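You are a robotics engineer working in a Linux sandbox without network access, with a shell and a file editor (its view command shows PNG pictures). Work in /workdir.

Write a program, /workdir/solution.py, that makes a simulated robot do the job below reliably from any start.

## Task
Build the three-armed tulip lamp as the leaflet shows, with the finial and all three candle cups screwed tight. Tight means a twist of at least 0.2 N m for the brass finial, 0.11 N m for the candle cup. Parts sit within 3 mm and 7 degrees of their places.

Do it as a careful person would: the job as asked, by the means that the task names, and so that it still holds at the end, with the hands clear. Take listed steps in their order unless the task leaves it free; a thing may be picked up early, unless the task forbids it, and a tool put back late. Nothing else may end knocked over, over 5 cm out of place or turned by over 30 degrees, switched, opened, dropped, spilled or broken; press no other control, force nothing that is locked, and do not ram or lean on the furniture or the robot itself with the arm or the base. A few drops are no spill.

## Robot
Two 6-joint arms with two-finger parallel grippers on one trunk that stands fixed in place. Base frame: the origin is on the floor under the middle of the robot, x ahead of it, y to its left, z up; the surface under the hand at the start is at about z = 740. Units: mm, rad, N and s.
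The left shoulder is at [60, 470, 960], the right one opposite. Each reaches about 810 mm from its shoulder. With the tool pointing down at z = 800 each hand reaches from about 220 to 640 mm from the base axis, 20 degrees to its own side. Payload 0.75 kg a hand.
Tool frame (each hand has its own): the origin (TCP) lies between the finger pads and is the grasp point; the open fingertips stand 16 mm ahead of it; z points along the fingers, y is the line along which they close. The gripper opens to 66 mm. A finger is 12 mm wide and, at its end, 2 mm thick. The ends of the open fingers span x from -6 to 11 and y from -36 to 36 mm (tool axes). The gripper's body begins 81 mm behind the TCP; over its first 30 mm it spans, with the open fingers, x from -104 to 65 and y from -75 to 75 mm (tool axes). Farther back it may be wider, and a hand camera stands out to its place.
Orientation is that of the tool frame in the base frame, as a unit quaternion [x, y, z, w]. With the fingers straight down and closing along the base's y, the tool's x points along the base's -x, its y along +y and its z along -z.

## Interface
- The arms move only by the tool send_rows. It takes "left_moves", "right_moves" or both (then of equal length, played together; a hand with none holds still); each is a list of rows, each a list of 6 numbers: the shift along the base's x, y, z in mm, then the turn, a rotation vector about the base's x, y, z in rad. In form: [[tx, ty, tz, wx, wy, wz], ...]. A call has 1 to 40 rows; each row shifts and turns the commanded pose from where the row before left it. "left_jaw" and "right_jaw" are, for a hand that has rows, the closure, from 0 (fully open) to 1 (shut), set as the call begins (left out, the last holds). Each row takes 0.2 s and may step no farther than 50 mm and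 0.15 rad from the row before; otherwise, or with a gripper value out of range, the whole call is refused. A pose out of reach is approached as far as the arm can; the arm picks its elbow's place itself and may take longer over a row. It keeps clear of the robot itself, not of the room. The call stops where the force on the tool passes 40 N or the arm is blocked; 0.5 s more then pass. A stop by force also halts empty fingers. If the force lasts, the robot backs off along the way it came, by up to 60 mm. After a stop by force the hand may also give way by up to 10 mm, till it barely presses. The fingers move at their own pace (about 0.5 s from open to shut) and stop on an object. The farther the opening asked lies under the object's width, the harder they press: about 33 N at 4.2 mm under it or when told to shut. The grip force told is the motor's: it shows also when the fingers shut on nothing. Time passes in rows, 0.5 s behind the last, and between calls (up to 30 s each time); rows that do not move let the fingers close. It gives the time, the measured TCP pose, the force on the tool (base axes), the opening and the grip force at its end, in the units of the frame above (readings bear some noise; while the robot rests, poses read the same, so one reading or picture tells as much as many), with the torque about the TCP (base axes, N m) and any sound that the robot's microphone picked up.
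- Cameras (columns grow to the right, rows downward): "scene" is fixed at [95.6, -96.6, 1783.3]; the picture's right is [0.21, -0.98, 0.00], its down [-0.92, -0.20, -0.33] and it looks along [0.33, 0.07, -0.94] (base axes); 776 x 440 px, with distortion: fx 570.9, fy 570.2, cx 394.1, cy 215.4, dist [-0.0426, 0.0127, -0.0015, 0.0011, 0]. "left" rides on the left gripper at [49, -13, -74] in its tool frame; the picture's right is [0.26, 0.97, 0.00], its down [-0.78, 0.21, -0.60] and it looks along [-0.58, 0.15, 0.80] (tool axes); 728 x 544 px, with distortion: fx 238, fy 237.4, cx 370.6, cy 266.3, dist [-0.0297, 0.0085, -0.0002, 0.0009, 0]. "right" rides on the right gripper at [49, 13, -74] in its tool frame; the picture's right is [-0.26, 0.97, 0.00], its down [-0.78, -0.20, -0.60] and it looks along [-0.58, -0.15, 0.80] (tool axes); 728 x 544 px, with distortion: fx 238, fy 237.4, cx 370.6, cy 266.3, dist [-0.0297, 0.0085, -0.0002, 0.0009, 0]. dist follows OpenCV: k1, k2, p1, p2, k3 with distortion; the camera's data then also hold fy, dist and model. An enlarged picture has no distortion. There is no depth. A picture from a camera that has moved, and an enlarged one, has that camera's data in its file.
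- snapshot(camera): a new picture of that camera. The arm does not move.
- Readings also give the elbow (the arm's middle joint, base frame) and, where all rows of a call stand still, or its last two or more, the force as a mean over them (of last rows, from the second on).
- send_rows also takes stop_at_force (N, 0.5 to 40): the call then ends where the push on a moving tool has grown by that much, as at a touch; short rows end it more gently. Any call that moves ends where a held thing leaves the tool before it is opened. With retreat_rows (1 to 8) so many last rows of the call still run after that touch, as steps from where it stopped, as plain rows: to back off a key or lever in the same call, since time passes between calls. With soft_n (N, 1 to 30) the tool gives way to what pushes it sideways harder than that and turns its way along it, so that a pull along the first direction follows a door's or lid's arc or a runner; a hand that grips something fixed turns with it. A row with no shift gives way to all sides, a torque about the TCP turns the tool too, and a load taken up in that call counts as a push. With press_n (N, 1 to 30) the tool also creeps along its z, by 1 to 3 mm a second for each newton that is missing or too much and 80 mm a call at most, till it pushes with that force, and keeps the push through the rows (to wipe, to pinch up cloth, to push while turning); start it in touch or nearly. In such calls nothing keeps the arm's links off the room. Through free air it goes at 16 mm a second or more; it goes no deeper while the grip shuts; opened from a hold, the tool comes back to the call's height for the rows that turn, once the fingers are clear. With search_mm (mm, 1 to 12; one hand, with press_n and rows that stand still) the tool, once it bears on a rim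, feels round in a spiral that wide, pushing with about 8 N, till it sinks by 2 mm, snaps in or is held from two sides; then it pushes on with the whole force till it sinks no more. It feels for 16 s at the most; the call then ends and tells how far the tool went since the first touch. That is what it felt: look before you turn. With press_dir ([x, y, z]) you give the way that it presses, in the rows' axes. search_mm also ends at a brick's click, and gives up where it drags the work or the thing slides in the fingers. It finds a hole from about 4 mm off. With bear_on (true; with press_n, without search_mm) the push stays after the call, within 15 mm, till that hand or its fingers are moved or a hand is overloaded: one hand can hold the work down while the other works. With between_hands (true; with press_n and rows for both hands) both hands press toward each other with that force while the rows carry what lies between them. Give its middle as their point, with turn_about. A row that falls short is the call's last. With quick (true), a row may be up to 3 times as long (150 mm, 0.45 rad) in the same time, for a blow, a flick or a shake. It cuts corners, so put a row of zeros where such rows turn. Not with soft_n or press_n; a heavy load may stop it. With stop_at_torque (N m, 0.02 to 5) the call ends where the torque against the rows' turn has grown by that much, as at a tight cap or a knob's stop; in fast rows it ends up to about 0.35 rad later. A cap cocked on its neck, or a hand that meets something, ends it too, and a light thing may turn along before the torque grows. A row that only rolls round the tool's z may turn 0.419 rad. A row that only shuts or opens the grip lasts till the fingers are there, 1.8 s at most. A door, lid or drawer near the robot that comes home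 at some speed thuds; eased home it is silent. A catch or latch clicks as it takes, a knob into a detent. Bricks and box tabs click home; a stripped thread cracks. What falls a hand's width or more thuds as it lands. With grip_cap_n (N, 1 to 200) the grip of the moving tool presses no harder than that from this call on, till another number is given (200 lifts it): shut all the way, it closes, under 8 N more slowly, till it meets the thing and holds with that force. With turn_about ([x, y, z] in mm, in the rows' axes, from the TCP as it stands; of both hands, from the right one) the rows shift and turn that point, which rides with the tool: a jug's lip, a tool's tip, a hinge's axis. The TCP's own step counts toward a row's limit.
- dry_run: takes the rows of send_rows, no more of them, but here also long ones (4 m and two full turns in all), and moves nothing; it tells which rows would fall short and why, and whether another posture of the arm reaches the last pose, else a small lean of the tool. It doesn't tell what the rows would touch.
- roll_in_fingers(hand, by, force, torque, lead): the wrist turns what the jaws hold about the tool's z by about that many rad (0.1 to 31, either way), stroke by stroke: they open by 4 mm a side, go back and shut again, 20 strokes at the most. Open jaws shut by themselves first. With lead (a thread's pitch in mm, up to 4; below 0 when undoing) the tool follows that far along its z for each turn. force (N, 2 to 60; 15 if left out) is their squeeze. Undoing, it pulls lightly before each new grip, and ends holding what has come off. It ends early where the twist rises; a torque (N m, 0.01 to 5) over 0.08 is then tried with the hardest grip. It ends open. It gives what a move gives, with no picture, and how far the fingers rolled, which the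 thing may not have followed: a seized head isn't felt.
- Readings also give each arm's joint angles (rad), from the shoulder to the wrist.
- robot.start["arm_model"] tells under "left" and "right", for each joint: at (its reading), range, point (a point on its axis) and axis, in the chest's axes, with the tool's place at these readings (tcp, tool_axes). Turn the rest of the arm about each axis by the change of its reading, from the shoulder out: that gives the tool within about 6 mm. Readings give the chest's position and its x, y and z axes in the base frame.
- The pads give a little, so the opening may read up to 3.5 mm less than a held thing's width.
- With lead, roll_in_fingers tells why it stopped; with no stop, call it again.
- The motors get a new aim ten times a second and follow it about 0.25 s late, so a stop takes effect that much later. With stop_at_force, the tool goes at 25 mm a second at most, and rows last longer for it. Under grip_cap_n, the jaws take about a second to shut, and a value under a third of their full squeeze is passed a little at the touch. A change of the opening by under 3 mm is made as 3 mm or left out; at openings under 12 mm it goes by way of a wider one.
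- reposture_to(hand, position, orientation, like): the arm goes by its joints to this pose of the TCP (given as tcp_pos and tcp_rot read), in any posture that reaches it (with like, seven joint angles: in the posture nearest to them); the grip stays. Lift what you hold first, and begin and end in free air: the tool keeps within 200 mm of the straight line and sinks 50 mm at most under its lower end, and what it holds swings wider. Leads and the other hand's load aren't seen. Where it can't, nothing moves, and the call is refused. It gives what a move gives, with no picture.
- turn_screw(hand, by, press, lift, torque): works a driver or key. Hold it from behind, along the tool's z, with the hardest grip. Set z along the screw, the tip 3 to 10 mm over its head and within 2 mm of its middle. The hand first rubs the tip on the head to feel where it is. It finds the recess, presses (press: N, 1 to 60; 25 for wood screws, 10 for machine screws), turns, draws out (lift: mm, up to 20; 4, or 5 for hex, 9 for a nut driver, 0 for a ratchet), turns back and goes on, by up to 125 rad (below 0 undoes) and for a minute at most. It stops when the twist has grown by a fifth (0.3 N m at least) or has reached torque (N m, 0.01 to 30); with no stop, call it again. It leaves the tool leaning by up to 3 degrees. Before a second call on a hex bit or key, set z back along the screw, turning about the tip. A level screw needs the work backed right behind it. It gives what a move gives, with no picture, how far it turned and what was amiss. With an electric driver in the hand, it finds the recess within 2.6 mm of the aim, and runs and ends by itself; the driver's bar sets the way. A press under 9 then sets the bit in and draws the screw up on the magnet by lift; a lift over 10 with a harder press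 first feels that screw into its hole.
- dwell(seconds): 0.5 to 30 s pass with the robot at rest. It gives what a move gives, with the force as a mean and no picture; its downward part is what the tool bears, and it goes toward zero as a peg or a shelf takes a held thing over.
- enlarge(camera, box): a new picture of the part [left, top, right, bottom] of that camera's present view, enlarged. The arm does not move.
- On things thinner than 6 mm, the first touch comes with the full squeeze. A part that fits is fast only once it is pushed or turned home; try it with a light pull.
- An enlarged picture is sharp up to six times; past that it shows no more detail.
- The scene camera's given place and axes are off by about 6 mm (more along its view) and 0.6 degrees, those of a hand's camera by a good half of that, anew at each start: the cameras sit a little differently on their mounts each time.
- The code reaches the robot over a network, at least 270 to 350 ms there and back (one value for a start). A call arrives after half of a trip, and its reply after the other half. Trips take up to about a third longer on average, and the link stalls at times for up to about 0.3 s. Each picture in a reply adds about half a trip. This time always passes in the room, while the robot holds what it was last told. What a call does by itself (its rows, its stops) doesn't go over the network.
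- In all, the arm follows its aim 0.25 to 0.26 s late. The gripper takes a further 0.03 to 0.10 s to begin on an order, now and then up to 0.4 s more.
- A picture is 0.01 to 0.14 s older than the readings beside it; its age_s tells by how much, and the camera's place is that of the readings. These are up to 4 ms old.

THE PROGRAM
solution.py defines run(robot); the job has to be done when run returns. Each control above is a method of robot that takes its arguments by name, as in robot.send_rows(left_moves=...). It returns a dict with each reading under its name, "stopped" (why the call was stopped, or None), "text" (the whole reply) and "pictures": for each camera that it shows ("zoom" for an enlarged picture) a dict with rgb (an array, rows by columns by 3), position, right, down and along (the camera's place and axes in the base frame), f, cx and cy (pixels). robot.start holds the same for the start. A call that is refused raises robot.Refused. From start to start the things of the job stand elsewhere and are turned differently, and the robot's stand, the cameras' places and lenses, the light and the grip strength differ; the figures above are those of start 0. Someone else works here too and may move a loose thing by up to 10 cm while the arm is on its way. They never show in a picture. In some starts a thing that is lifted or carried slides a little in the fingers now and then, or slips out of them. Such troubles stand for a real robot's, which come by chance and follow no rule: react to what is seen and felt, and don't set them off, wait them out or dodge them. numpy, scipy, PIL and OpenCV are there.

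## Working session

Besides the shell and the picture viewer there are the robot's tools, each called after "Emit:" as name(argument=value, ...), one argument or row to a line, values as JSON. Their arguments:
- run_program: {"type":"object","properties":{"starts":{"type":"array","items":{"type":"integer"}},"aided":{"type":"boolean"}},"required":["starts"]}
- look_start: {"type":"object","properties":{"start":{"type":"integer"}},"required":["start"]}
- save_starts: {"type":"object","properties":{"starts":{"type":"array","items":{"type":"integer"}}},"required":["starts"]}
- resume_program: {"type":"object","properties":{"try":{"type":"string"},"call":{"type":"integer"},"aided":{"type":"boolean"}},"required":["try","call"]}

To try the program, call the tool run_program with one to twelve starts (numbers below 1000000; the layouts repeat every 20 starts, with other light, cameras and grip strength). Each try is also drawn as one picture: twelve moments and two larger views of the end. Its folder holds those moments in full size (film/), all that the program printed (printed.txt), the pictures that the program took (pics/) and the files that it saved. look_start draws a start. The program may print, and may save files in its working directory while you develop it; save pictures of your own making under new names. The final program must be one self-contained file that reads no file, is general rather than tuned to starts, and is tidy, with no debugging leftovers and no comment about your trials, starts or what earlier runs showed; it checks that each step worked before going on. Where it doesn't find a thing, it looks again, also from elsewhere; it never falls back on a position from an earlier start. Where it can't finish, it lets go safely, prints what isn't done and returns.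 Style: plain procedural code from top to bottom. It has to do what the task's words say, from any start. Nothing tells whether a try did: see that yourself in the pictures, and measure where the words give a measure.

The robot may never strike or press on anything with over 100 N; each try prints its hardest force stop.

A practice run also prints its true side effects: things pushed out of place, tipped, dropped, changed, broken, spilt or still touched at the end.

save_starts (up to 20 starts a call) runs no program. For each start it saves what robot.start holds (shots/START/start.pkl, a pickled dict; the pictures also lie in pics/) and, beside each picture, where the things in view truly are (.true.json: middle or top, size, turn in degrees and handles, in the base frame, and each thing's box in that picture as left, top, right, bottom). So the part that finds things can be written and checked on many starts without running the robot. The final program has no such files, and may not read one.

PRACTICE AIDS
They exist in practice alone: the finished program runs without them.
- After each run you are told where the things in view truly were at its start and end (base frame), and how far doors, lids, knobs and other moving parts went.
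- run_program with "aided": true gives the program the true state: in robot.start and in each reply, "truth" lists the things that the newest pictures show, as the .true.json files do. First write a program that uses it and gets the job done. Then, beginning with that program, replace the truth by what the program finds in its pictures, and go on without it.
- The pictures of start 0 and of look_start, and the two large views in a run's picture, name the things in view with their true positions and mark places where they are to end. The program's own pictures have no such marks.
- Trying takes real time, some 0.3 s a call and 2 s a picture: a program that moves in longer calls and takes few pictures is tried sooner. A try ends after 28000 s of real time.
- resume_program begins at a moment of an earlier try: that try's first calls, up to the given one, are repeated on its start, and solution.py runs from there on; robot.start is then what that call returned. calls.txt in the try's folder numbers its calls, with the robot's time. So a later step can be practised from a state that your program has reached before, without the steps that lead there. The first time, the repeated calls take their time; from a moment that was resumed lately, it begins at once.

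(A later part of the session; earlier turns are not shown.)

```bash
cd /workdir && cat src/a_geom.py src/b_shapes.py src/c_fit.py
```

```text
from functools import lru_cache
from itertools import product

import cv2
import numpy as np
from scipy import ndimage
from scipy.interpolate import CubicSpline
from scipy.spatial import ConvexHull, cKDTree
from scipy.spatial.transform import Rotation

UP = np.array([0.0, 0.0, 1.0])
TABLE = 740.0
TABLE_COLOUR = np.array([104.0, 130.0, 112.0])
deg = np.radians


# ---------------------------------------------------------------- poses

def turn(v):
    """Rotation matrix of a rotation vector."""
    return cv2.Rodrigues(np.asarray(v, float))[0]


def rotvec(R):
    return Rotation.from_matrix(R[:3, :3]).as_rotvec()


def pose(p=(0, 0, 0), R=np.eye(3)):
    T = np.eye(4)
    T[:3, :3], T[:3, 3] = R, p
    return T


def upright(x, y, z, yaw=0.0):
    return pose((x, y, z), turn((0, 0, yaw)))


def inv(T):
    return pose(-T[:3, :3].T @ T[:3, 3], T[:3, :3].T)


def carry(T, X):
    return np.asarray(X, float) @ T[:3, :3].T + T[:3, 3]


def unit(v):
    return v / np.maximum(np.linalg.norm(v, axis=-1, keepdims=True), 1e-9)


def wrap(a, period=2 * np.pi):
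    return (a + period / 2) % period - period / 2


def yaw_of(T):
    return np.arctan2(T[1, 0], T[0, 0])


def lean_of(T):
    return np.arccos(np.clip(T[2, 2], -1, 1))


def swing(a, b):
    """The shortest rotation that takes direction a to direction b."""
    axis = np.cross(a, b)
    return turn(unit(axis) * np.arctan2(np.linalg.norm(axis), a @ b))


def nudged(T, step):
    """T shifted by step[:3] and turned by step[3:], both in its own axes."""
    return T @ pose(step[:3], turn(step[3:]))


def difference(A, B):
    """The step that nudges A into B."""
    D = inv(A) @ B
    return np.r_[D[:3, 3], rotvec(D)]


def both(R):
    """A rotation acting on steps (shift and turn)."""
    return np.kron(np.eye(2), R[:3, :3])


def lever(a, b):
    """Takes a small step of a rigid body, given at its point a, to its point b."""
    M = np.eye(6)
    M[:3, 3:] = np.cross(np.eye(3), b - a).T
    return M


def moved(T, step):
    """T shifted by step[:3] and turned by step[3:], both in the outer axes."""
    return pose(T[:3, 3] + step[:3], turn(step[3:]) @ T[:3, :3])


def step_between(A, B):
    """The step that moves A into B."""
    return np.r_[B[:3, 3] - A[:3, 3], rotvec(B[:3, :3] @ A[:3, :3].T)]


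def raised(T, height):
    return pose(T[:3, 3] + height * UP, T[:3, :3])


def pointing_down(yaw, tilt=0.0):
    """The tool's axes with the camera looking toward the azimuth yaw and the fingers leaning that way by tilt."""
    return turn((0, 0, yaw)) @ turn((0, -tilt, 0)) @ np.diag([-1.0, 1.0, -1.0])

# ---------------------------------------------------------------- shapes
# A shape holds sharp edges (point, direction), pairs of neighbouring surface points
# with their normals (the outline passes between them) and solids that hide things.

def shape(edges=(), skins=(), solids=()):
    pairs = []
    for X, N in skins:
        grid = np.concatenate([X, N], -1)
        pairs.append(np.concatenate([grid[1:], grid[:-1]], -1).reshape(-1, 12))
        pairs.append(np.concatenate([grid[:, 1:], grid[:, :-1]], -1).reshape(-1, 12))
    return dict(edges=np.vstack([np.zeros((0, 6)), *edges]),
                pairs=np.vstack([np.zeros((0, 12)), *pairs]), solids=list(solids))


def joined(*pieces):
    """One shape out of (shape, pose) pieces."""
    edges, pairs, solids = [], [], []
    for s, T in pieces:
        for rows, out in ((s['edges'], edges), (s['pairs'], pairs)):
            v = rows.reshape(-1, 2, 3) @ T[:3, :3].T
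            v[:, 0] += T[:3, 3]
            out.append(v.reshape(rows.shape))
        solids += [(T @ S, lo, hi, depth) for S, lo, hi, depth in s['solids']]
    return dict(edges=np.vstack(edges), pairs=np.vstack(pairs), solids=solids)


def line(a, b, gap=1.2):
    a, b = np.array(a, float), np.array(b, float)
    n = max(1, int(np.linalg.norm(b - a) / gap))
    X = a + (b - a) * ((np.arange(n) + 0.5) / n)[:, None]
    return np.c_[X, np.tile(unit(b - a), (n, 1))]


def ring(r, z, gap=1.2):
    a = np.linspace(0, 2 * np.pi, int(np.clip(2 * np.pi * r / gap, 16, 160)), endpoint=False)
    return np.c_[r * np.cos(a), r * np.sin(a), z + 0 * a, -np.sin(a), np.cos(a), 0 * a]


def depth_map(mask, corner, cell):
    """A function that tells how deep points (a, b) lie within a drawn figure."""
    depth = (ndimage.distance_transform_edt(mask) * cell - cell / 2).astype(np.float32)

    def depth_at(a, b):
        i = np.clip(np.rint((b - corner[1]) / cell).astype(int), 0, depth.shape[0] - 1)
        j = np.clip(np.rint((a - corner[0]) / cell).astype(int), 0, depth.shape[1] - 1)
        return depth[i, j]
    return depth_at


def lathe(profile, rings=(), gap=1.2):
    """A turned solid. The (r, z) profile runs counterclockwise; rings lists its crisp corners."""
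    P = np.array(profile, float)
    along = np.diff(P, axis=0)
    normal = unit(np.c_[along[:, 1], -along[:, 0]])
    rows = []
    for i, n in enumerate(normal):
        count = max(1, int(np.linalg.norm(along[i]) / gap))
        rows += [np.r_[P[i] + along[i] * (k + 0.5) / count, n] for k in range(count)]
        if i + 1 < len(normal) and i + 1 not in rings and n[0] * normal[i + 1, 1] > n[1] * normal[i + 1, 0]:
            rows += [np.r_[P[i + 1], n], np.r_[P[i + 1], normal[i + 1]]]
        else:
            rows.append(np.full(4, np.nan))
    r, z, nr, nz = np.array(rows).T[:, :, None]
    a = np.linspace(0, 2 * np.pi, 73)
    skin = (np.stack([r * np.cos(a), r * np.sin(a), z + 0 * a], -1),
            np.stack([nr * np.cos(a), nr * np.sin(a), nz + 0 * a], -1))
    cell, (r1, z1), z0 = 0.125, P.max(0), P[:, 1].min()
    corner = np.array([-2.0, z0 - 1])
    mask = np.zeros((int((z1 - z0 + 2) / cell), int((r1 + 3) / cell)), np.uint8)
    figure = np.where(P == [0, np.inf], -2, P)
    cv2.fillPoly(mask, [np.rint((figure - corner) / cell).astype(np.int32)], 1)
    depth_at = depth_map(mask, corner, cell)
    solid = (pose(), (-r1, -r1, z0), (r1, r1, z1), lambda X: depth_at(np.hypot(X[..., 0], X[..., 1]), X[..., 2]))
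    return shape([ring(*P[i], gap) for i in rings], [skin], [solid])


def rectangle(lo, hi, z, inset=0.0):
    """The four sides of a level rectangle, short of its corners by inset."""
    (x0, y0), (x1, y1) = lo[:2], hi[:2]
    return [line((x0 + inset, y, z), (x1 - inset, y, z)) for y in (y0, y1)] + \
           [line((x, y0 + inset, z), (x, y1 - inset, z)) for x in (x0, x1)]


def block(lo, hi, radius):
    """A box with rounded edges."""
    lo, hi = np.array(lo, float), np.array(hi, float)
    middle, half = (lo + hi) / 2, (hi - lo) / 2 - radius
    skins = []
    for i in range(3):
        j, k = (i + 1) % 3, (i + 2) % 3
        for a0 in np.arange(4) * np.pi / 2:
            a = a0 + np.linspace(0, np.pi / 2, 5)
            t = np.linspace(-half[i], half[i], max(2, int(2 * half[i] / 1.2)))
            X, N = np.zeros((2, len(t), 5, 3))
            N[..., j], N[..., k] = np.cos(a), np.sin(a)
            X[..., i] = t[:, None]
            X[..., j], X[..., k] = np.sign(np.cos(a[2])) * half[j], np.sign(np.sin(a[2])) * half[k]
            skins.append((middle + X + radius * N, N))

    def depth(X):
        return radius - np.linalg.norm(np.maximum(abs(X - middle) - half, 0), axis=-1)
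    return shape(skins=skins, solids=[(pose(), lo, hi, depth)])


def tube(path, radius):
    """A round tube along a path of (x, z) points."""
    P = np.array(path, float)
    along = unit(np.gradient(P, axis=0))
    a = np.linspace(0, 2 * np.pi, 25)
    N = np.stack([-along[:, 1:] * np.cos(a), np.sin(a) + 0 * along[:, 1:], along[:, :1] * np.cos(a)], -1)
    X = np.c_[P[:, 0], 0 * P[:, 0], P[:, 1]][:, None] + radius * N
    cell, corner, far = 0.125, P.min(0) - radius - 1, P.max(0) + radius + 1
    mask = np.ones(((far - corner) / cell).astype(int)[::-1], np.uint8)
    cv2.polylines(mask, [np.rint((P - corner) / cell).astype(np.int32)], False, 0)
    away = depth_map(mask, corner, cell)
    solid = (pose(), (corner[0], -radius, corner[1]), (far[0], radius, far[1]),
             lambda X: radius - np.hypot(away(X[..., 0], X[..., 2]), X[..., 1]))
    return shape(skins=[(X, N)], solids=[solid])


def hull(points):
    """A convex solid that only hides things."""
    points = np.array(points, float)
    planes = np.unique(ConvexHull(points).equations.round(5), axis=0)
    return shape(solids=[(pose(), points.min(0), points.max(0), lambda X: -(X @ planes[:, :3].T + planes[:, 3]).max(-1))])


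def blocked(X, way, solids, start, end, sink):
    """Which of the lines from X along way, between start and end, sink that deep into a solid."""
    out = np.zeros(len(X), bool)
    for S, lo, hi, depth in solids:
        P, W = (X - S[:3, 3]) @ S[:3, :3], way @ S[:3, :3] + 1e-9
        t0, t1 = (np.array(lo) - P) / W, (np.array(hi) - P) / W
        near, far = np.maximum(np.minimum(t0, t1).max(1), start), np.minimum(np.maximum(t0, t1).min(1), end)
        test = np.flatnonzero((far > near) & ~out)
        if len(test):
            length = (far - near)[test, None]
            t = near[test, None] + length * np.linspace(0, 1, int(np.clip(length.max(), 4, 70))) ** 1.4
            out[test] = depth(P[test, None] + t[..., None] * W[test, None]).max(1) > sink
    return out


def outline(model, eye, others=()):
    """The visible edge points of a shape, the direction across the edge at each,
    and whether the shape ends there in that direction."""
    A, B = model['pairs'][:, :6], model['pairs'][:, 6:]
    a, b = (np.einsum('ij,ij->i', P[:, 3:], eye - P[:, :3]) for P in (A, B))
    k = np.flatnonzero(a * b < 0)
    rim = A[k] + (B[k] - A[k]) * (a[k] / (a[k] - b[k]))[:, None]
    rim = rim[np.unique(np.rint(rim[:, :3] / 0.7), axis=0, return_index=True)[1]]
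    edges = model['edges']
    across = np.cross(edges[:, 3:], unit(eye - edges[:, :3]))
    clear = np.linalg.norm(across, axis=1) > 0.25
    X = np.vstack([rim[:, :3], edges[clear, :3]])
    N = unit(np.vstack([rim[:, 3:], across[clear]]))
    way = unit(eye - X)
    seen = ~blocked(X, way, list(others) + model['solids'], 0.3, np.linalg.norm(eye - X, axis=1), 0.22)
    X, N, way = X[seen], N[seen], way[seen]
    ahead, behind = (blocked(X + side * N, way, model['solids'], -150, 4, 0) for side in (0.8, -0.8))
    return X, np.where((ahead & ~behind)[:, None], -N, N), ahead != behind


# ---------------------------------------------------------------- fitting shapes to pictures
# A view is an undistorted, colour-balanced picture with its lens. An item is (shape, material, pose).
# Poses in this section are in the camera's frame.

def chroma(image):
    image = image + 6
    return np.log(image[..., 0] / image[..., 1]), np.log(image[..., 2] / image[..., 1])


def is_table(image):
    red, blue = chroma(image)
    return (red < -0.08) & (red > -0.45) & (blue < 0) & (blue > -0.35) & (image[..., 1] > 64)


def colour_balance(rgb):
    """The gains that give the green table top its standard colour."""
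    image = cv2.GaussianBlur(rgb.astype(np.float32), (0, 0), 1.0)
    table = is_table(image)
    return TABLE_COLOUR / np.median(image[table], 0) if table.mean() > 0.02 else np.ones(3)


def view_of(picture, gains):
    rgb = picture['rgb']
    f, cx, cy = picture['f'], picture['cx'], picture['cy']
    if 'dist' in picture:
        lens = np.array([[f, 0, cx], [0, picture['fy'], cy], [0, 0, 1]])
        plain = np.array([[f, 0, cx], [0, f, cy], [0, 0, 1]])
        rgb = cv2.undistort(rgb, lens, np.array(picture['dist'], float), None, plain)
    axes = Rotation.from_matrix(np.array([picture['right'], picture['down'], picture['along']]).T).as_matrix()
    return dict(image=cv2.GaussianBlur((rgb * gains).astype(np.float32), (0, 0), 0.8), f=f, centre=np.array([cx, cy]),
                size=np.array(rgb.shape[1::-1]), told=pose(picture['position'], axes))


def likeness(view, material):
    """How much each pixel looks like the material, from 0 to 1."""
    def above(x, width):
        return np.clip(0.5 + x / (2 * width), 0, 1)

    if material not in view:
        red, blue = chroma(view['image'])
        light = view['image'].max(-1)
        if material == 'brass':
            like = np.maximum(above(-blue - 0.42, 0.15) * above(-blue - 0.9 * red - 0.05, 0.12),
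                              above(light - 235, 15) * above(red + 0.03, 0.03) * above(-blue - 0.06, 0.04))
        elif material == 'copper':
            like = above(red - 0.08, 0.1) * above(-blue - 0.15, 0.08) * above(blue + 1.2 * red + 0.5, 0.15)
        elif material == 'glass':
            like = above(red + 0.02, 0.1) * above(red - 0.2 + above(light - 50, 10) * above(150 - light, 30) * 0.25, 0.08)
        elif material == 'gilt':
            like = cv2.GaussianBlur(view['image'][..., 1] - 1.1 * view['image'][..., 2], (0, 0), 1.3) / 40
        elif material == 'turquoise':
            like = above(-red - 0.42, 0.12) * above(blue + 0.14, 0.06)
        elif material == 'wax':
            like = above(red + 0.11, 0.05) * above(0.14 - red, 0.05) * above(blue + 0.3, 0.08) * above(light - 85, 20)
            like = np.maximum(like, 0.35 * above(red + 0.2, 0.04) * above(0.1 - red, 0.05) * above(95 - light, 15))
        else:
            like = above(red + 0.12, 0.05) * above(0.25 - abs(blue), 0.1) * above(85 - light, 15)
        view[material] = like.astype(np.float32)
    return view[material]


def project(view, X):
    return view['centre'] + view['f'] * X[..., :2] / np.maximum(X[..., 2:], 1e-3)


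def ray(view, uv):
    uv = np.asarray(uv, float)
    return np.concatenate([(uv - view['centre']) / view['f'], np.ones(uv.shape[:-1] + (1,))], -1)


def in_picture(view, uv, margin=4):
    return ((uv > margin) & (uv < view['size'] - 1 - margin)).all(-1)


def sample(image, at):
    at = at.astype(np.float32)
    return cv2.remap(image, at[..., 0], at[..., 1], cv2.INTER_LINEAR, borderMode=cv2.BORDER_REPLICATE)


def solids_of(items, T=np.eye(4)):
    return [(T @ at @ S, *rest) for model, _, at in items for S, *rest in model['solids']]


def drawn(view, items, T, others=()):
    """The outline of items that stand in the frame T: for each item its material and its points,
    the directions across them and where it ends. Others are items that may hide them."""
    out = []
    for model, material, at in items:
        back = inv(T @ at)
        X, N, outer = outline(model, back[:3, 3], solids_of(others, back))
        X, N = carry(at, X), N @ at[:3, :3].T
        C = carry(T, X)
        keep = np.flatnonzero(in_picture(view, project(view, C)))
        if len(keep):
            spaced = np.rint(C[keep, :2] / C[keep, 2:] * np.median(C[keep, 2]) / 0.6)
            keep = keep[np.unique(spaced, axis=0, return_index=True)[1]]
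            out.append((material, X[keep], N[keep], outer[keep] | (material == 'gilt')))
    return out


def edges_across(view, material, uv, across, outer, reach):
    """The edges (for gilt, the thin lines) on a short line across each pixel:
    their offsets and how well they suit (0 to 1)."""
    k = np.arange(-reach - 3, reach + 4)
    lines = [uv[:, None] + side * across[:, None, ::-1] * [1, -1] + k[:, None] * across[:, None] for side in (-2, 0, 2)]
    colour = sum(sample(view['image'], at) for at in lines) / 3
    like = sum(sample(likeness(view, material), at) for at in lines) / 3
    height = like[:, 2:-2] if material == 'gilt' else np.linalg.norm(colour[:, 3:-1] - colour[:, 1:-3], axis=-1) / 2
    left, mid, right = height[:, :-2], height[:, 1:-1], height[:, 2:]
    peak = (mid > left) & (mid >= right)
    offset = k[3:-3] + np.where(peak, (right - left) / np.maximum(2 * (2 * mid - left - right), 1e-6), 0)
    if material == 'gilt':
        contrast, suit = np.maximum(mid - (like[:, :-6] + like[:, 6:]) / 2 - 0.015, 0) / 0.04, 1.0
    else:
        contrast = np.maximum(mid - 0.7, 0) / (1.0 + 0.025 * colour[:, 3:-3].mean(-1))
        inside, outside = np.maximum(like[:, :-6], like[:, 1:-5]), like[:, 6:]
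        suit = np.where(outer[:, None], (0.05 + 0.95 * inside) * (1 - 0.65 * outside), 0.35 * (inside + outside))
    return offset, peak * suit * contrast ** 2 / (1 + contrast ** 2)


def slide(view, items, T, others, reach, count=1):
    """The poses, shifted across the view by up to reach pixels, at which the outline encloses
    its colour best, each after its score (1 at the most)."""
    reach, points = int(reach), []
    score = np.zeros((2 * reach + 1, 2 * reach + 1), np.float32)
    for material, X, N, outer in drawn(view, items[:1], T, others):
        C, across = carry(T, X[outer]), unit((N[outer] @ T[:3, :3].T)[:, :2])
        like = np.pad(cv2.GaussianBlur(likeness(view, material), (0, 0), 1.5), reach + 4, mode='edge')
        for side, weight in ((-3, 1.0), (3, -0.6)):
            for u, v in np.rint(project(view, C) + side * across).astype(int) + 4:
                score += weight * like[v:v + 2 * reach + 1, u:u + 2 * reach + 1]
        points += list(C)
    if len(points) < 10:
        return []
    peaks = np.argwhere((score == ndimage.maximum_filter(score, 11)) & (score > 0.15 * len(points)))
    peaks = peaks[np.argsort(-score[tuple(peaks.T)])[:count]]
    middle = np.mean(points, 0)
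    at = project(view, middle)
    return [(score[tuple(p)] / len(points), pose((ray(view, at + p[::-1] - reach) - ray(view, at)) * middle[2]) @ T)
            for p in peaks]


def refine(view, items, T, others, expected, doubt, blur):
    """Draws the outline of items onto the edges in the view by moving their frame T, which is held
    to the expected pose by the covariance doubt (mm and rad in its own axes). Gives the pose, the
    share of the outline that lies on edges, and what the picture alone tells about the pose."""
    hold = np.linalg.inv(doubt)
    result = dict(pose=T, share=0.0, count=0, information=np.zeros((6, 6)))
    finest = max(1.0, items[0][0].get('rough', 0.2) * view['f'] / max(np.linalg.norm(T[:3, 3]), 60))
    for sigma in np.maximum(blur, 0.9 * finest):
        rows = []
        for material, X, N, outer in drawn(view, items, T, others):
            C, across = carry(T, X), unit((N @ T[:3, :3].T)[:, :2])
            g = (np.c_[across, -(across * C[:, :2]).sum(1) / C[:, 2]] * view['f'] / C[:, 2:]) @ T[:3, :3]
            rows.append((np.c_[g, np.cross(X, g)], outer,
                         *edges_across(view, material, project(view, C), across, outer, int(2.5 * sigma + 1))))
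        if not rows:
            break
        J, outer, offset, strength = (np.concatenate(v) for v in zip(*rows))
        trust = np.where(outer, 1.0, np.clip(2.0 / sigma, 0, 1) ** 2) / (2.0 * sigma) ** 2
        step, off = np.zeros(6), difference(expected, T)
        for _ in range(4):
            miss = offset - (J @ step)[:, None]
            w = strength * np.exp(-0.5 * (miss / sigma) ** 2)
            total = w.sum(1)
            weighted = J.T * (trust * total / (total + 0.2))
            step = np.linalg.solve(weighted @ J + hold, weighted @ ((w * offset).sum(1) / (total + 1e-9)) - hold @ off)
        T = nudged(T, step)
        met = (strength * np.exp(-0.5 * (miss / (1.2 * finest)) ** 2)).max(1)
        result = dict(pose=T, share=met.sum() / np.where(outer, 1, 0.7).sum(), count=len(J), information=weighted @ J)
    return result


def best_fit(view, items, middle, expected, doubt, others):
    """Fits items near their expected pose, searching as widely as the doubt about it calls for."""
    at = carry(expected, middle)
    G = (expected[:3, :3] @ lever(np.zeros(3), middle)[:3])[:2] * view['f'] / max(at[2], 30)
    pixels = np.sqrt(np.linalg.eigvalsh(G @ doubt @ G.T)[-1])
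    spread, axes = np.linalg.eigh(doubt[3:, 3:])
    turned, spread = doubt[:, 3:] @ axes[:, -1] / spread[-1], np.sqrt(spread[-1])
    amounts = np.linspace(-2.4, 2.4, 2 * max(2, round(10 * spread)) + 1) * spread if spread > 0.09 else [0.0]
    results = []
    for amount in sorted(np.round(amounts, 4), key=abs):
        guess = nudged(expected, amount * turned)
        starts = [(guess, 9)] * bool(pixels <= 4) if amount else [(guess, np.clip(1.5 * pixels, 2.5, 9))]
        if pixels > 4:
            starts += [(T, 5) for _, T in slide(view, items, guess, others, min(3 * pixels, 150), 1 if amount else 2)]
        for T, blur in starts:
            result = refine(view, items, T, others, expected, doubt, np.r_[np.geomspace(blur, 0.9, int(3 + blur / 2)), 0.9])
            result['step'] = difference(expected, result['pose'])
            result['surprise'] = np.sqrt(result['step'] @ np.linalg.solve(doubt, result['step']))
            results.append(result)
        if not 0.12 * (spread < 0.35) <= max(result['share'] for result in results) < 0.65:
            break
    return max(results, key=lambda result: result['share'] - 0.015 * result['surprise'])
```

```bash
cd /workdir && cat src/e_arm.py src/g_plan.py
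```

```text
# ---------------------------------------------------------------- moving the arms
# Joint vectors q are readings. A hand's error model turns them into the true pose of its tool:
# six joint offsets, a shift of the whole arm, and a small remainder that changes with the posture.

JOINTS = [0, 1, 3, 4, 5, 6]
SCALE = np.array([1, 1, 1, 200, 200, 200.0])


class Trouble(Exception):
    """A step did not work."""


def new_hand(robot, side, slot):
    model, chest = robot.start['arm_model'][side], np.round(robot.start['chest position'])
    rest = pose(model['tcp'] + chest, Rotation.from_matrix(np.transpose(model['tool_axes'])).as_matrix())
    picture = robot.start['pictures'][side]
    gains = colour_balance(picture['rgb'])
    view = view_of(picture, gains)
    told_mount = inv(rest) @ view['told']
    hand = dict(robot=robot, side=side, slot=slot, rest=rest, at=np.array(model['at'])[JOINTS],
                points=np.array(model['point'])[JOINTS] + chest, axes=unit(np.array(model['axis'])[JOINTS]),
                limits=np.array(model['range'])[JOINTS], error=np.zeros(15), command=rest, way=np.zeros(6),
                friction=np.ones(6), lag_doubt=np.tile(np.diag([0.003 ** 2, 0.2 ** 2]), (6, 1, 1)),
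                gains=gains, lens={key: view[key] for key in ('f', 'centre', 'size')},
                told_mount=told_mount, mount=told_mount, held=None, grip=None)
    take_reading(hand, robot.start)
    hand['seen_at'] = hand['q']
    return hand


def forward(hand, q):
    """The tool's pose at these joint angles, and its step for each joint."""
    R, p, axes, points = np.eye(3), np.zeros(3), [], []
    for axis, point, angle in zip(hand['axes'], hand['points'], q - hand['at']):
        axes.append(R @ axis)
        points.append(R @ point + p)
        R = R @ turn(axis * angle)
        p = points[-1] - R @ point
    T = pose(p, R) @ hand['rest']
    return T, np.vstack([np.cross(axes, T[:3, 3] - points).T, np.transpose(axes)])


def inverse(hand, T, q):
    """The joint angles near q that come closest to the pose T, and by how much they miss it."""
    for _ in range(25):
        at, J = forward(hand, q)
        miss, J = step_between(at, T) * SCALE, J * SCALE[:, None]
        if np.linalg.norm(miss) < 0.01:
            break
        step = np.linalg.solve(J.T @ J + (1 + 3 * np.linalg.norm(miss)) * np.eye(6), J.T @ miss)
        q = q + step * min(1, 0.4 / abs(step).max())
    return q, np.linalg.norm(miss)


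def tool_pose(hand, q=None):
    T = forward(hand, (hand['q'] if q is None else q) + hand['error'][:6])[0]
    return nudged(pose(hand['error'][6:9]) @ T, hand['error'][9:])


def joints_for(hand, T, near=None):
    """The readings at which the tool truly has the pose T; None if the arm can't go there with ease."""
    offsets, shift, rest = np.split(hand['error'], [6, 9])
    goal = pose(-shift) @ T @ inv(nudged(pose(), rest))
    wrist = carry(goal, (0, 0, -200)) - hand['points'][1]
    if np.linalg.norm(wrist) > 600:
        return None
    if near is None:
        bearing, sense = np.arctan2(wrist[1], wrist[0]), hand['axes'][0, 2]
        near = np.array([sense * bearing, 0.1, 1.3, 0, 1.5, sense * wrap(bearing - yaw_of(T) + np.pi)])
    q, miss = inverse(hand, goal, near + offsets)
    q = q - offsets
    inside = (q > hand['limits'][:, 0] + 0.04).all() and (q < hand['limits'][:, 1] - 0.04).all()
    return q if miss < 0.1 and inside and q[2] > 0.45 and q[4] > 0.25 else None


def take_reading(hand, reply):
    side = hand['side']
    read = pose(reply[side + '_tcp_pos'], Rotation.from_quat(reply[side + '_tcp_rot']).as_matrix())
    angles = np.array(reply[side + '_joint angles'])[JOINTS]
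    at, J = forward(hand, angles)
    weight = np.repeat([1 / 0.1, 1 / 0.0007], 3)
    A, b = np.vstack([J * weight[:, None], np.eye(6) / 0.0006]), np.r_[step_between(at, read) * weight, np.zeros(6)]
    hand['q'] = angles + np.linalg.lstsq(A, b, rcond=None)[0]
    hand['width'] = reply[side + '_grip_width']
    hand['load'] = reply[side + '_ft_force'][2]
    hand['twist'] = -read[:3, 2] @ reply[side + '_wrist_torque']


def sag_and_band(hand, q):
    """A moving joint trails its command by the sag plus or minus the band of its friction."""
    T, J = forward(hand, q)
    arm = (lever(T[:3, 3], carry(T, (0, 0, -150))) @ J)[2, 1] / 500
    return np.array([0, 6.5 + 32 * arm, -6.5, 0, 0, 0]) / 1000, np.array([3, 5.7 + 16 * abs(arm), 6.7, 2.3, 3.3, 3]) / 1000


def lead(hand, q, way):
    sag, band = sag_and_band(hand, q)
    return sag + way * band * hand['friction']


def rows_to(hand, goal):
    """Rows that take the command to the goal; they are rounded as the robot rounds them."""
    step = step_between(hand['command'], goal)
    count = int(max(np.linalg.norm(step[:3]) / 48, np.linalg.norm(step[3:]) / 0.145)) + 1
    row = np.r_[(step[:3] / count).round(1), (step[3:] / count).round(4)]
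    for _ in range(count):
        hand['command'] = moved(hand['command'], row)
    return [row.tolist()] * count


def forget_command(hand):
    """After a stop the command lies wherever the robot left it; it is found again while moving."""
    hand['command'], hand['way'] = forward(hand, hand['q'])[0], np.zeros(6)
    hand['lag_doubt'][:, 0, 0] += 0.02 ** 2


def send(hand, rows, **options):
    """Plays the rows; tells whether they ran to their end."""
    for k in range(0, len(rows), 40):
        reply = hand['robot'].send_rows(**{hand['side'] + '_moves': rows[k:k + 40]}, **options)
        take_reading(hand, reply)
        if reply['stopped'] or any('out of reach' in key for key in reply):
            forget_command(hand)
            if hand['held'] and 'left the tool' in (reply['stopped'] or ''):
                raise Trouble(f"the {hand['held']['kind']} has slipped out of the fingers")
            return False
    return True


def learn_lag(hand, goal, travel):
    """Shares what each joint fell short by between a shift of its command and its friction."""
    band, shift = sag_and_band(hand, goal)[1], np.zeros(6)
    for j in np.flatnonzero(abs(hand['way']) == 1):
        doubt, h = hand['lag_doubt'][j], np.array([1, hand['way'][j] * band[j]])
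        doubt += np.diag([0.0004 ** 2 + min(0.01 * travel, 0.004) ** 2, 0.01 ** 2])
        short, expected = goal[j] - hand['q'][j], h @ doubt @ h + 0.0005 ** 2
        gain = doubt @ h / max(expected, abs(short) * np.sqrt(expected) / 3)
        shift[j], more = gain * short
        hand['friction'][j] = np.clip(hand['friction'][j] + more, 0.3, 2.5)
        doubt -= np.outer(gain, h @ doubt)
    hand['command'] = moved(hand['command'], -forward(hand, goal)[1] @ shift)


def follow(hand, path, free=True, rest=1):
    """Leads the joints along a path of joint vectors, one a row. In free air it learns their lag.
    Friction alone can stop a stretched arm for a moment, so it tries again from where it stands."""
    for _ in range(3):
        rows, before, start = [], hand['q'], hand['q']
        for q in path:
            hand['way'] = np.where(abs(q - before) > 2e-4, np.sign(q - before), hand['way'] if rows else 0)
            rows += rows_to(hand, forward(hand, q + lead(hand, q, hand['way']))[0])
            before = q
        if send(hand, rows + [[0.0] * 6] * rest):
            if free:
                learn_lag(hand, before, abs(before - start).max())
            return
        path = path[np.argmin(np.linalg.norm(np.array(path) - hand['q'], axis=1)):]
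        path = [q for a, b in zip([hand['q']] + path, path) for q in ((a + b) / 2, b)]
    raise Trouble(f"the {hand['side']} hand is blocked")


def straight(hand, q, T, end, pace):
    """Joint vectors from q to end, which is the pose T, along which the tool goes straight by pace mm a row."""
    A = tool_pose(hand, q)
    count = int(max(1.4 * np.linalg.norm(T[:3, 3] - A[:3, 3]) / pace, 280 * abs(end - q).max() / pace, 18 * abs(end - q)[:3].max() ** 0.5)) + 1
    path = []
    for t in np.arange(1, count) / count:
        t = t * t * (3 - 2 * t)
        guess = q + t * (end - q)
        at = pose(A[:3, 3] + t * (T[:3, 3] - A[:3, 3]), tool_pose(hand, guess)[:3, :3])
        exact = joints_for(hand, at, guess)
        path.append(guess if exact is None else exact)
    return path + [end]


def miss_of(hand, T, point=(0, 0, 0)):
    """How far a point that rides with the tool is from where it would be at the pose T."""
    return carry(T, point) - carry(tool_pose(hand), point)


def move(hand, T, pace=20.0, free=True):
    """Moves the tool straight to the true pose T nearby; slow moves wait for the arm to come to rest."""
    end = joints_for(hand, T, hand['q'])
    if end is None:
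        raise Trouble(f"the {hand['side']} hand can't reach {T[:3, 3].round()}")
    follow(hand, straight(hand, hand['q'], T, end, pace), free, 4 if pace < 6 else 1)


def relax(hand, sink=0.0):
    """Takes the strain off the joints, so that the tool stays put, or bears down a little, when it is shaken."""
    hand['way'] = np.zeros(6)
    send(hand, rows_to(hand, raised(forward(hand, hand['q'] + lead(hand, hand['q'], 0))[0], -sink)) + [[0.0] * 6] * 2)


def close_in(hand, T, within, point=(0, 0, 0)):
    """Comes down to the pose T until a point of the tool ends that near to the line over its place.
    The soft joints are most precise in even steps that all go the same way."""
    for attempt in range(5):
        if attempt:
            move(hand, raised(T, 17), 8)
        for height in (16, 10, 5, 0):
            if -miss_of(hand, T)[2] > height + 2.5:
                move(hand, raised(T, height), 5)
        if np.linalg.norm(miss_of(hand, T, point)[:2]) < within * (1 + 0.25 * attempt):
            return
    if np.linalg.norm(miss_of(hand, T, point)) > 4:
        raise Trouble(f"the {hand['side']} hand does not get to {T[:3, 3].round()}")


def permitted(hand, T):
    """Whether the robot lets the tool come down to the pose T, which may be too near to its own body."""
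    low = joints_for(hand, T)
    high = None if low is None else within_reach(hand, raised(T, 60), low)[1]
    if high is None:
        return False
    path = [hand['command']] + [forward(hand, q)[0] for q in (*np.linspace(hand['q'], high, 4)[1:], low + lead(hand, low, np.sign(low - high)))]
    reply = hand['robot'].dry_run(**{hand['side'] + '_moves': [step_between(A, B).tolist() for A, B in zip(path, path[1:])]})
    return not any('fall short' in key and '4' in value.split('(')[0] for key, value in reply.items())


def roll(hand, angle, rest=1, pace=0.4, **options):
    """Turns the tool about its own axis, clockwise from above; tells whether it turned all the way."""
    count = int(abs(angle) / pace) + 1
    row = np.r_[0, 0, 0, (hand['command'][:3, 2] * angle / count).round(4)]
    for _ in range(count):
        hand['command'] = moved(hand['command'], row)
    return send(hand, [row.tolist()] * count + [[0.0] * 6] * rest, **options)


def set_jaw(hand, width, squeeze=200):
    send(hand, [[0.0] * 6], grip_cap_n=squeeze, **{hand['side'] + '_jaw': float(np.clip(1 - width / 66, 0, 1))})


# ---------------------------------------------------------------- planning moves

def box_cloud(lo, hi, gap):
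    axes = [np.linspace(a, b, int((b - a) / gap) + 2) for a, b in zip(lo, hi)]
    return np.stack(np.meshgrid(*axes), -1).reshape(-1, 3)


def obstacles(world, without=()):
    """Points on everything that the hand must keep clear of: things, racks, the leaflet and the robot's platform."""
    clouds = [cloud_of(thing) for thing in standing(world) if not any(thing['slot'] == other['slot'] for other in without)]
    clouds += [carry(T, box_cloud(P.min(0), P.max(0), 9)) for P, T in racks(world)]
    (_, y0, _), (x1, y1, z1) = PLATFORM
    clouds += [box_cloud((x1 - 90, y0, z1), (x1, y1, z1), 12), box_cloud((x1, y0, TABLE), (x1, y1, z1), 12)]
    return np.vstack(clouds + world['leaflet'])


def clearance(hulls, T, points):
    """The gap between the gripper at the pose T and the nearest of the points, up to 40 mm."""
    X, gap = carry(inv(T), points), 40.0
    X = X[np.linalg.norm(X, axis=1) < 260]
    for P, planes in hulls:
        near = X[((X > P.min(0) - gap) & (X < P.max(0) + gap)).all(1)]
        if len(near):
            gap = min(gap, (near @ planes[:, :3].T + planes[:, 3]).max(1).min())
    return gap


def lowest(hulls, T):
    return min(carry(T, P)[:, 2].min() for P, _ in hulls)


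def moving_hulls(hand):
    held = [cloud_of(hand['held'])] if hand['held'] else []
    return gripper_hulls(hand['width']) + [(P, ConvexHull(P).equations) for P in held]


def awkwardness(hand, T, rise, hulls, points, wrist=None, spare=1.0):
    """How unwelcome it is to bring the tool down by rise to the pose T; infinite if that can't be done.
    A plan keeps something to spare on every limit, which may be used up when it is carried out."""
    if T[2, 2] > -0.27 - 0.13 * spare or abs(T[2, 1]) > 0.55 - 0.15 * spare or np.linalg.norm(carry(T, (0, 0, -200)) - hand['points'][1]) > 625:
        return np.inf
    tips, body = lowest(hulls, T) - TABLE, lowest(hulls[:len(GRIPPER_BODY)], T) - TABLE
    if tips < -3 + 1.5 * spare or body < 4:
        return np.inf
    gap = min(body, *(clearance(hulls, raised(T, h), points) for h in np.linspace(0, rise, 4)))
    low = joints_for(hand, T) if gap > 2 * spare - 0.5 else None
    high = None if low is None else joints_for(hand, raised(T, rise), low)
    if high is None or max(abs(low[5]), abs(high[5])) > hand['limits'][5, 1] - 0.05 - 0.08 * spare:
        return np.inf
    stretch = max(0.95 - min(low[2], high[2]), 0)
    strain = max(abs(low[5]) - 2.5, 8 * (abs(low[5]) - 2.76), 0) + max(low[4] - 2.0, 0) + max(0.7 - high[4], 0) + max(1.2 - tips, 0)
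    return 40 / (gap + 2) + 20 * stretch ** 2 + 4 * strain + 0.5 * abs(low[3]) + (0.1 * abs(low[5]) if wrist is None else abs(low[5] - wrist))


def opening(grip):
    return min(66.0, grip['width'] + 12)


def spins(kind):
    """The turns about its axis that leave a part as it was."""
    return [upright(0, 0, 0, spin) for spin in np.arange(0, 2 * np.pi - 0.01, PARTS[kind]['period'] or deg(15))]


def gets_round(thing, grip, T):
    """Whether the open fingers pass a thing on their way down to the pose T."""
    hulls = gripper_hulls(opening(grip))
    return all(clearance(hulls, raised(T, height), cloud_of(thing)) > 1.5 for height in (8, 16, 24, 32))


def choose_grip(world, hand, thing, goal=None, rise=0.0):
    """The best way to hold a thing so that it can be picked up, and lowered by rise to the goal; None if there is none."""
    kind, points, best = thing['kind'], obstacles(world, [thing]), (np.inf, None)
    if abs(hand['width'] - opening(PARTS[kind]['grips'][0])) > 3:
        set_jaw(hand, opening(PARTS[kind]['grips'][0]))
    for way in PARTS[kind]['grips']:
        if way['cost'] + 1.5 > best[0]:
            break
        if clearance(gripper_hulls(way['width'] + 3.5), way['pose'], PARTS[kind]['cloud']) < 0:
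            continue
        hulls, poses = gripper_hulls(way['width'], opening(way)), [spin @ way['pose'] for spin in spins(kind)]
        costs = np.array([way['cost'] + awkwardness(hand, thing['pose'] @ G, 60, hulls, points) for G in poses])
        if goal is not None and costs.min() < best[0]:
            costs += min(awkwardness(hand, goal @ G, rise, hulls, points) for G in poses)
        for k in np.argsort(costs)[:6]:
            T = thing['pose'] @ poses[k]
            if costs[k] < best[0] and gets_round(thing, way, T) and permitted(hand, pose((-3, 0, 0)) @ T):
                best = costs[k], dict(way, pose=poses[k])
    return best[1]


def best_spin(world, hand, goal, rise, wrist=None):
    """The turn about its axis in which the held part is best lowered to the goal; None if it can't be."""
    points, hulls = obstacles(world), gripper_hulls(hand['grip']['width'], opening(hand['grip']))
    options = [(awkwardness(hand, goal @ spin @ inv(hand['held']['pose']), rise, hulls, points, wrist, spare=0), spin)
               for spin in spins(hand['held']['kind'])]
    cost, spin = min(options, key=lambda option: option[0])
    return spin if np.isfinite(cost) else None


def within_reach(hand, T, near):
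    """The pose T and its joints, drawn toward the shoulder as far as needed to reach it; T and None if that fails."""
    outward = unit((T[:3, 3] - hand['points'][1]) * (1, 1, 0))
    for shift, spin in product((0, -6, -15, 15, -30, 30, -50, 50, -80, -120), (0, 0.25, -0.25)):
        at = pose(shift * outward) @ T @ upright(0, 0, 0, spin)
        q = joints_for(hand, at, near)
        if q is not None:
            return at, q
    return T, None


def travel(world, hand, T):
    """Takes the tool to the pose T: up, across and down, as low as is clear of everything."""
    start, end = tool_pose(hand), joints_for(hand, T)
    if end is None:
        raise Trouble(f"the {hand['side']} hand can't reach {T[:3, 3].round()}")
    points, hulls = obstacles(world), moving_hulls(hand)
    wanted = min(14, clearance(hulls, start, points) - 1, clearance(hulls, T, points) - 1)
    level = max(start[2, 3], T[2, 3])
    if np.linalg.norm(T[:3, 3] - start[:3, 3]) > 90:
        level = max(level, *(TABLE + 115 + at[2, 3] - lowest(hulls, at) for at in (start, T)))
    best, pace = (-np.inf, None), 18.0 if hand['held'] else 25.0
    for z in np.arange(level, max(level + 1, 1130), 18):
        up, over = within_reach(hand, raised(start, z - start[2, 3]), hand['q']), within_reach(hand, raised(T, z - T[2, 3]), end)
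        if up[1] is None or over[1] is None:
            continue
        path = [hand['q']]
        for at, q in (up, over, (T, end)):
            if abs(q - path[-1]).max() > 0.003:
                path += straight(hand, path[-1], at, q, pace)
        gap = min(clearance(hulls, tool_pose(hand, q), points) for q in path + [(a + b) / 2 for a, b in zip(path, path[1:])])
        best = max(best, (gap, path[1:] or [end]), key=lambda option: option[0])
        if gap >= wanted:
            break
    if best[0] < min(wanted, 3):
        raise Trouble(f"the {hand['side']} hand finds no clear way to {T[:3, 3].round()}")
    follow(hand, best[1])


def vantage(world, hand, T, targets):
    """A pose near T, and no lower, from which the camera sees the targets well."""
    points, hulls = obstacles(world), moving_hulls(hand)
    ahead, aside = unit(-T[:3, 0] * (1, 1, 0)), unit(T[:3, 1] * (1, 1, 0))
    options = []
    for rise in (0, 20, 45):
        for shift in (0 * ahead, 20 * ahead, 40 * ahead, 60 * ahead, 25 * aside, -25 * aside):
            at = pose(shift + rise * UP) @ T
            if clearance(hulls, at, points) > 5 and joints_for(hand, at) is not None:
                seen = np.mean([visible(world, hand, hand['lens'], thing, at) for thing in targets])
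                options.append((seen - 0.004 * np.linalg.norm(shift) - 0.004 * rise, at))
    best = (at for _, at in sorted(options, key=lambda option: -option[0]) if at[0, 3] > 270 or permitted(hand, at))
    return next(best, within_reach(hand, T, None)[0])


def viewpoint(world, hand, thing, marks=()):
    """A pose anywhere over a thing from which the camera sees it, and these marks, well."""
    points, hulls = obstacles(world), moving_hulls(hand)
    top = np.r_[middle_of(thing)[:2], cloud_of(thing)[:, 2].max()]
    poses = [pose(top + rise * UP, pointing_down(yaw, tilt)) for rise in (45, 90, 150) for yaw in deg(np.arange(0, 360, 30)) for tilt in deg([0, 20])]
    options = sorted([(awkwardness(hand, T, 20, hulls, points) + 0.02 * (T[2, 3] - top[2]), T) for T in poses], key=lambda option: option[0])
    options = [(cost - 8 * np.mean([visible(world, hand, hand['lens'], other, T) for other in (thing, thing, *marks)]), T)
               for cost, T in options[:10] if np.isfinite(cost)]
    for _, T in sorted(options, key=lambda option: option[0]):
        if T[0, 3] > 270 or permitted(hand, T):
            return T
    raise Trouble(f"the {hand['side']} hand can't get a look at the {thing['kind']}")


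def back_off(world, hand):
    """Draws the hand straight up till it is clear of everything."""
    T, hulls, points = tool_pose(hand), moving_hulls(hand), obstacles(world)
    clear = (rise for rise in range(0, 130, 15) if clearance(hulls, raised(T, rise), points) > 12 and lowest(hulls, T) + rise > TABLE + 60)
    rise = next(clear, 130)
    if rise:
        move(hand, within_reach(hand, raised(T, rise), hand['q'])[0], 8, free=False)


def park(world, hand):
    T = pose((310, 410 * np.sign(hand['points'][1, 1]), 1000), pointing_down(0))
    if np.linalg.norm(miss_of(hand, T)) > 30:
        travel(world, hand, T)


def take_turn(world, side):
    """Parks the other hand and gives this one."""
    for hand in world['hands'].values():
        if hand['side'] != side:
            park(world, hand)
    world['turn'] = side
    return world['hands'][side]


def sides_for(kind):
    """Both hands, first that on whose side the part belongs."""
    return ('left', 'right') if PARTS[kind]['side'] == 'left' else ('right', 'left')
```

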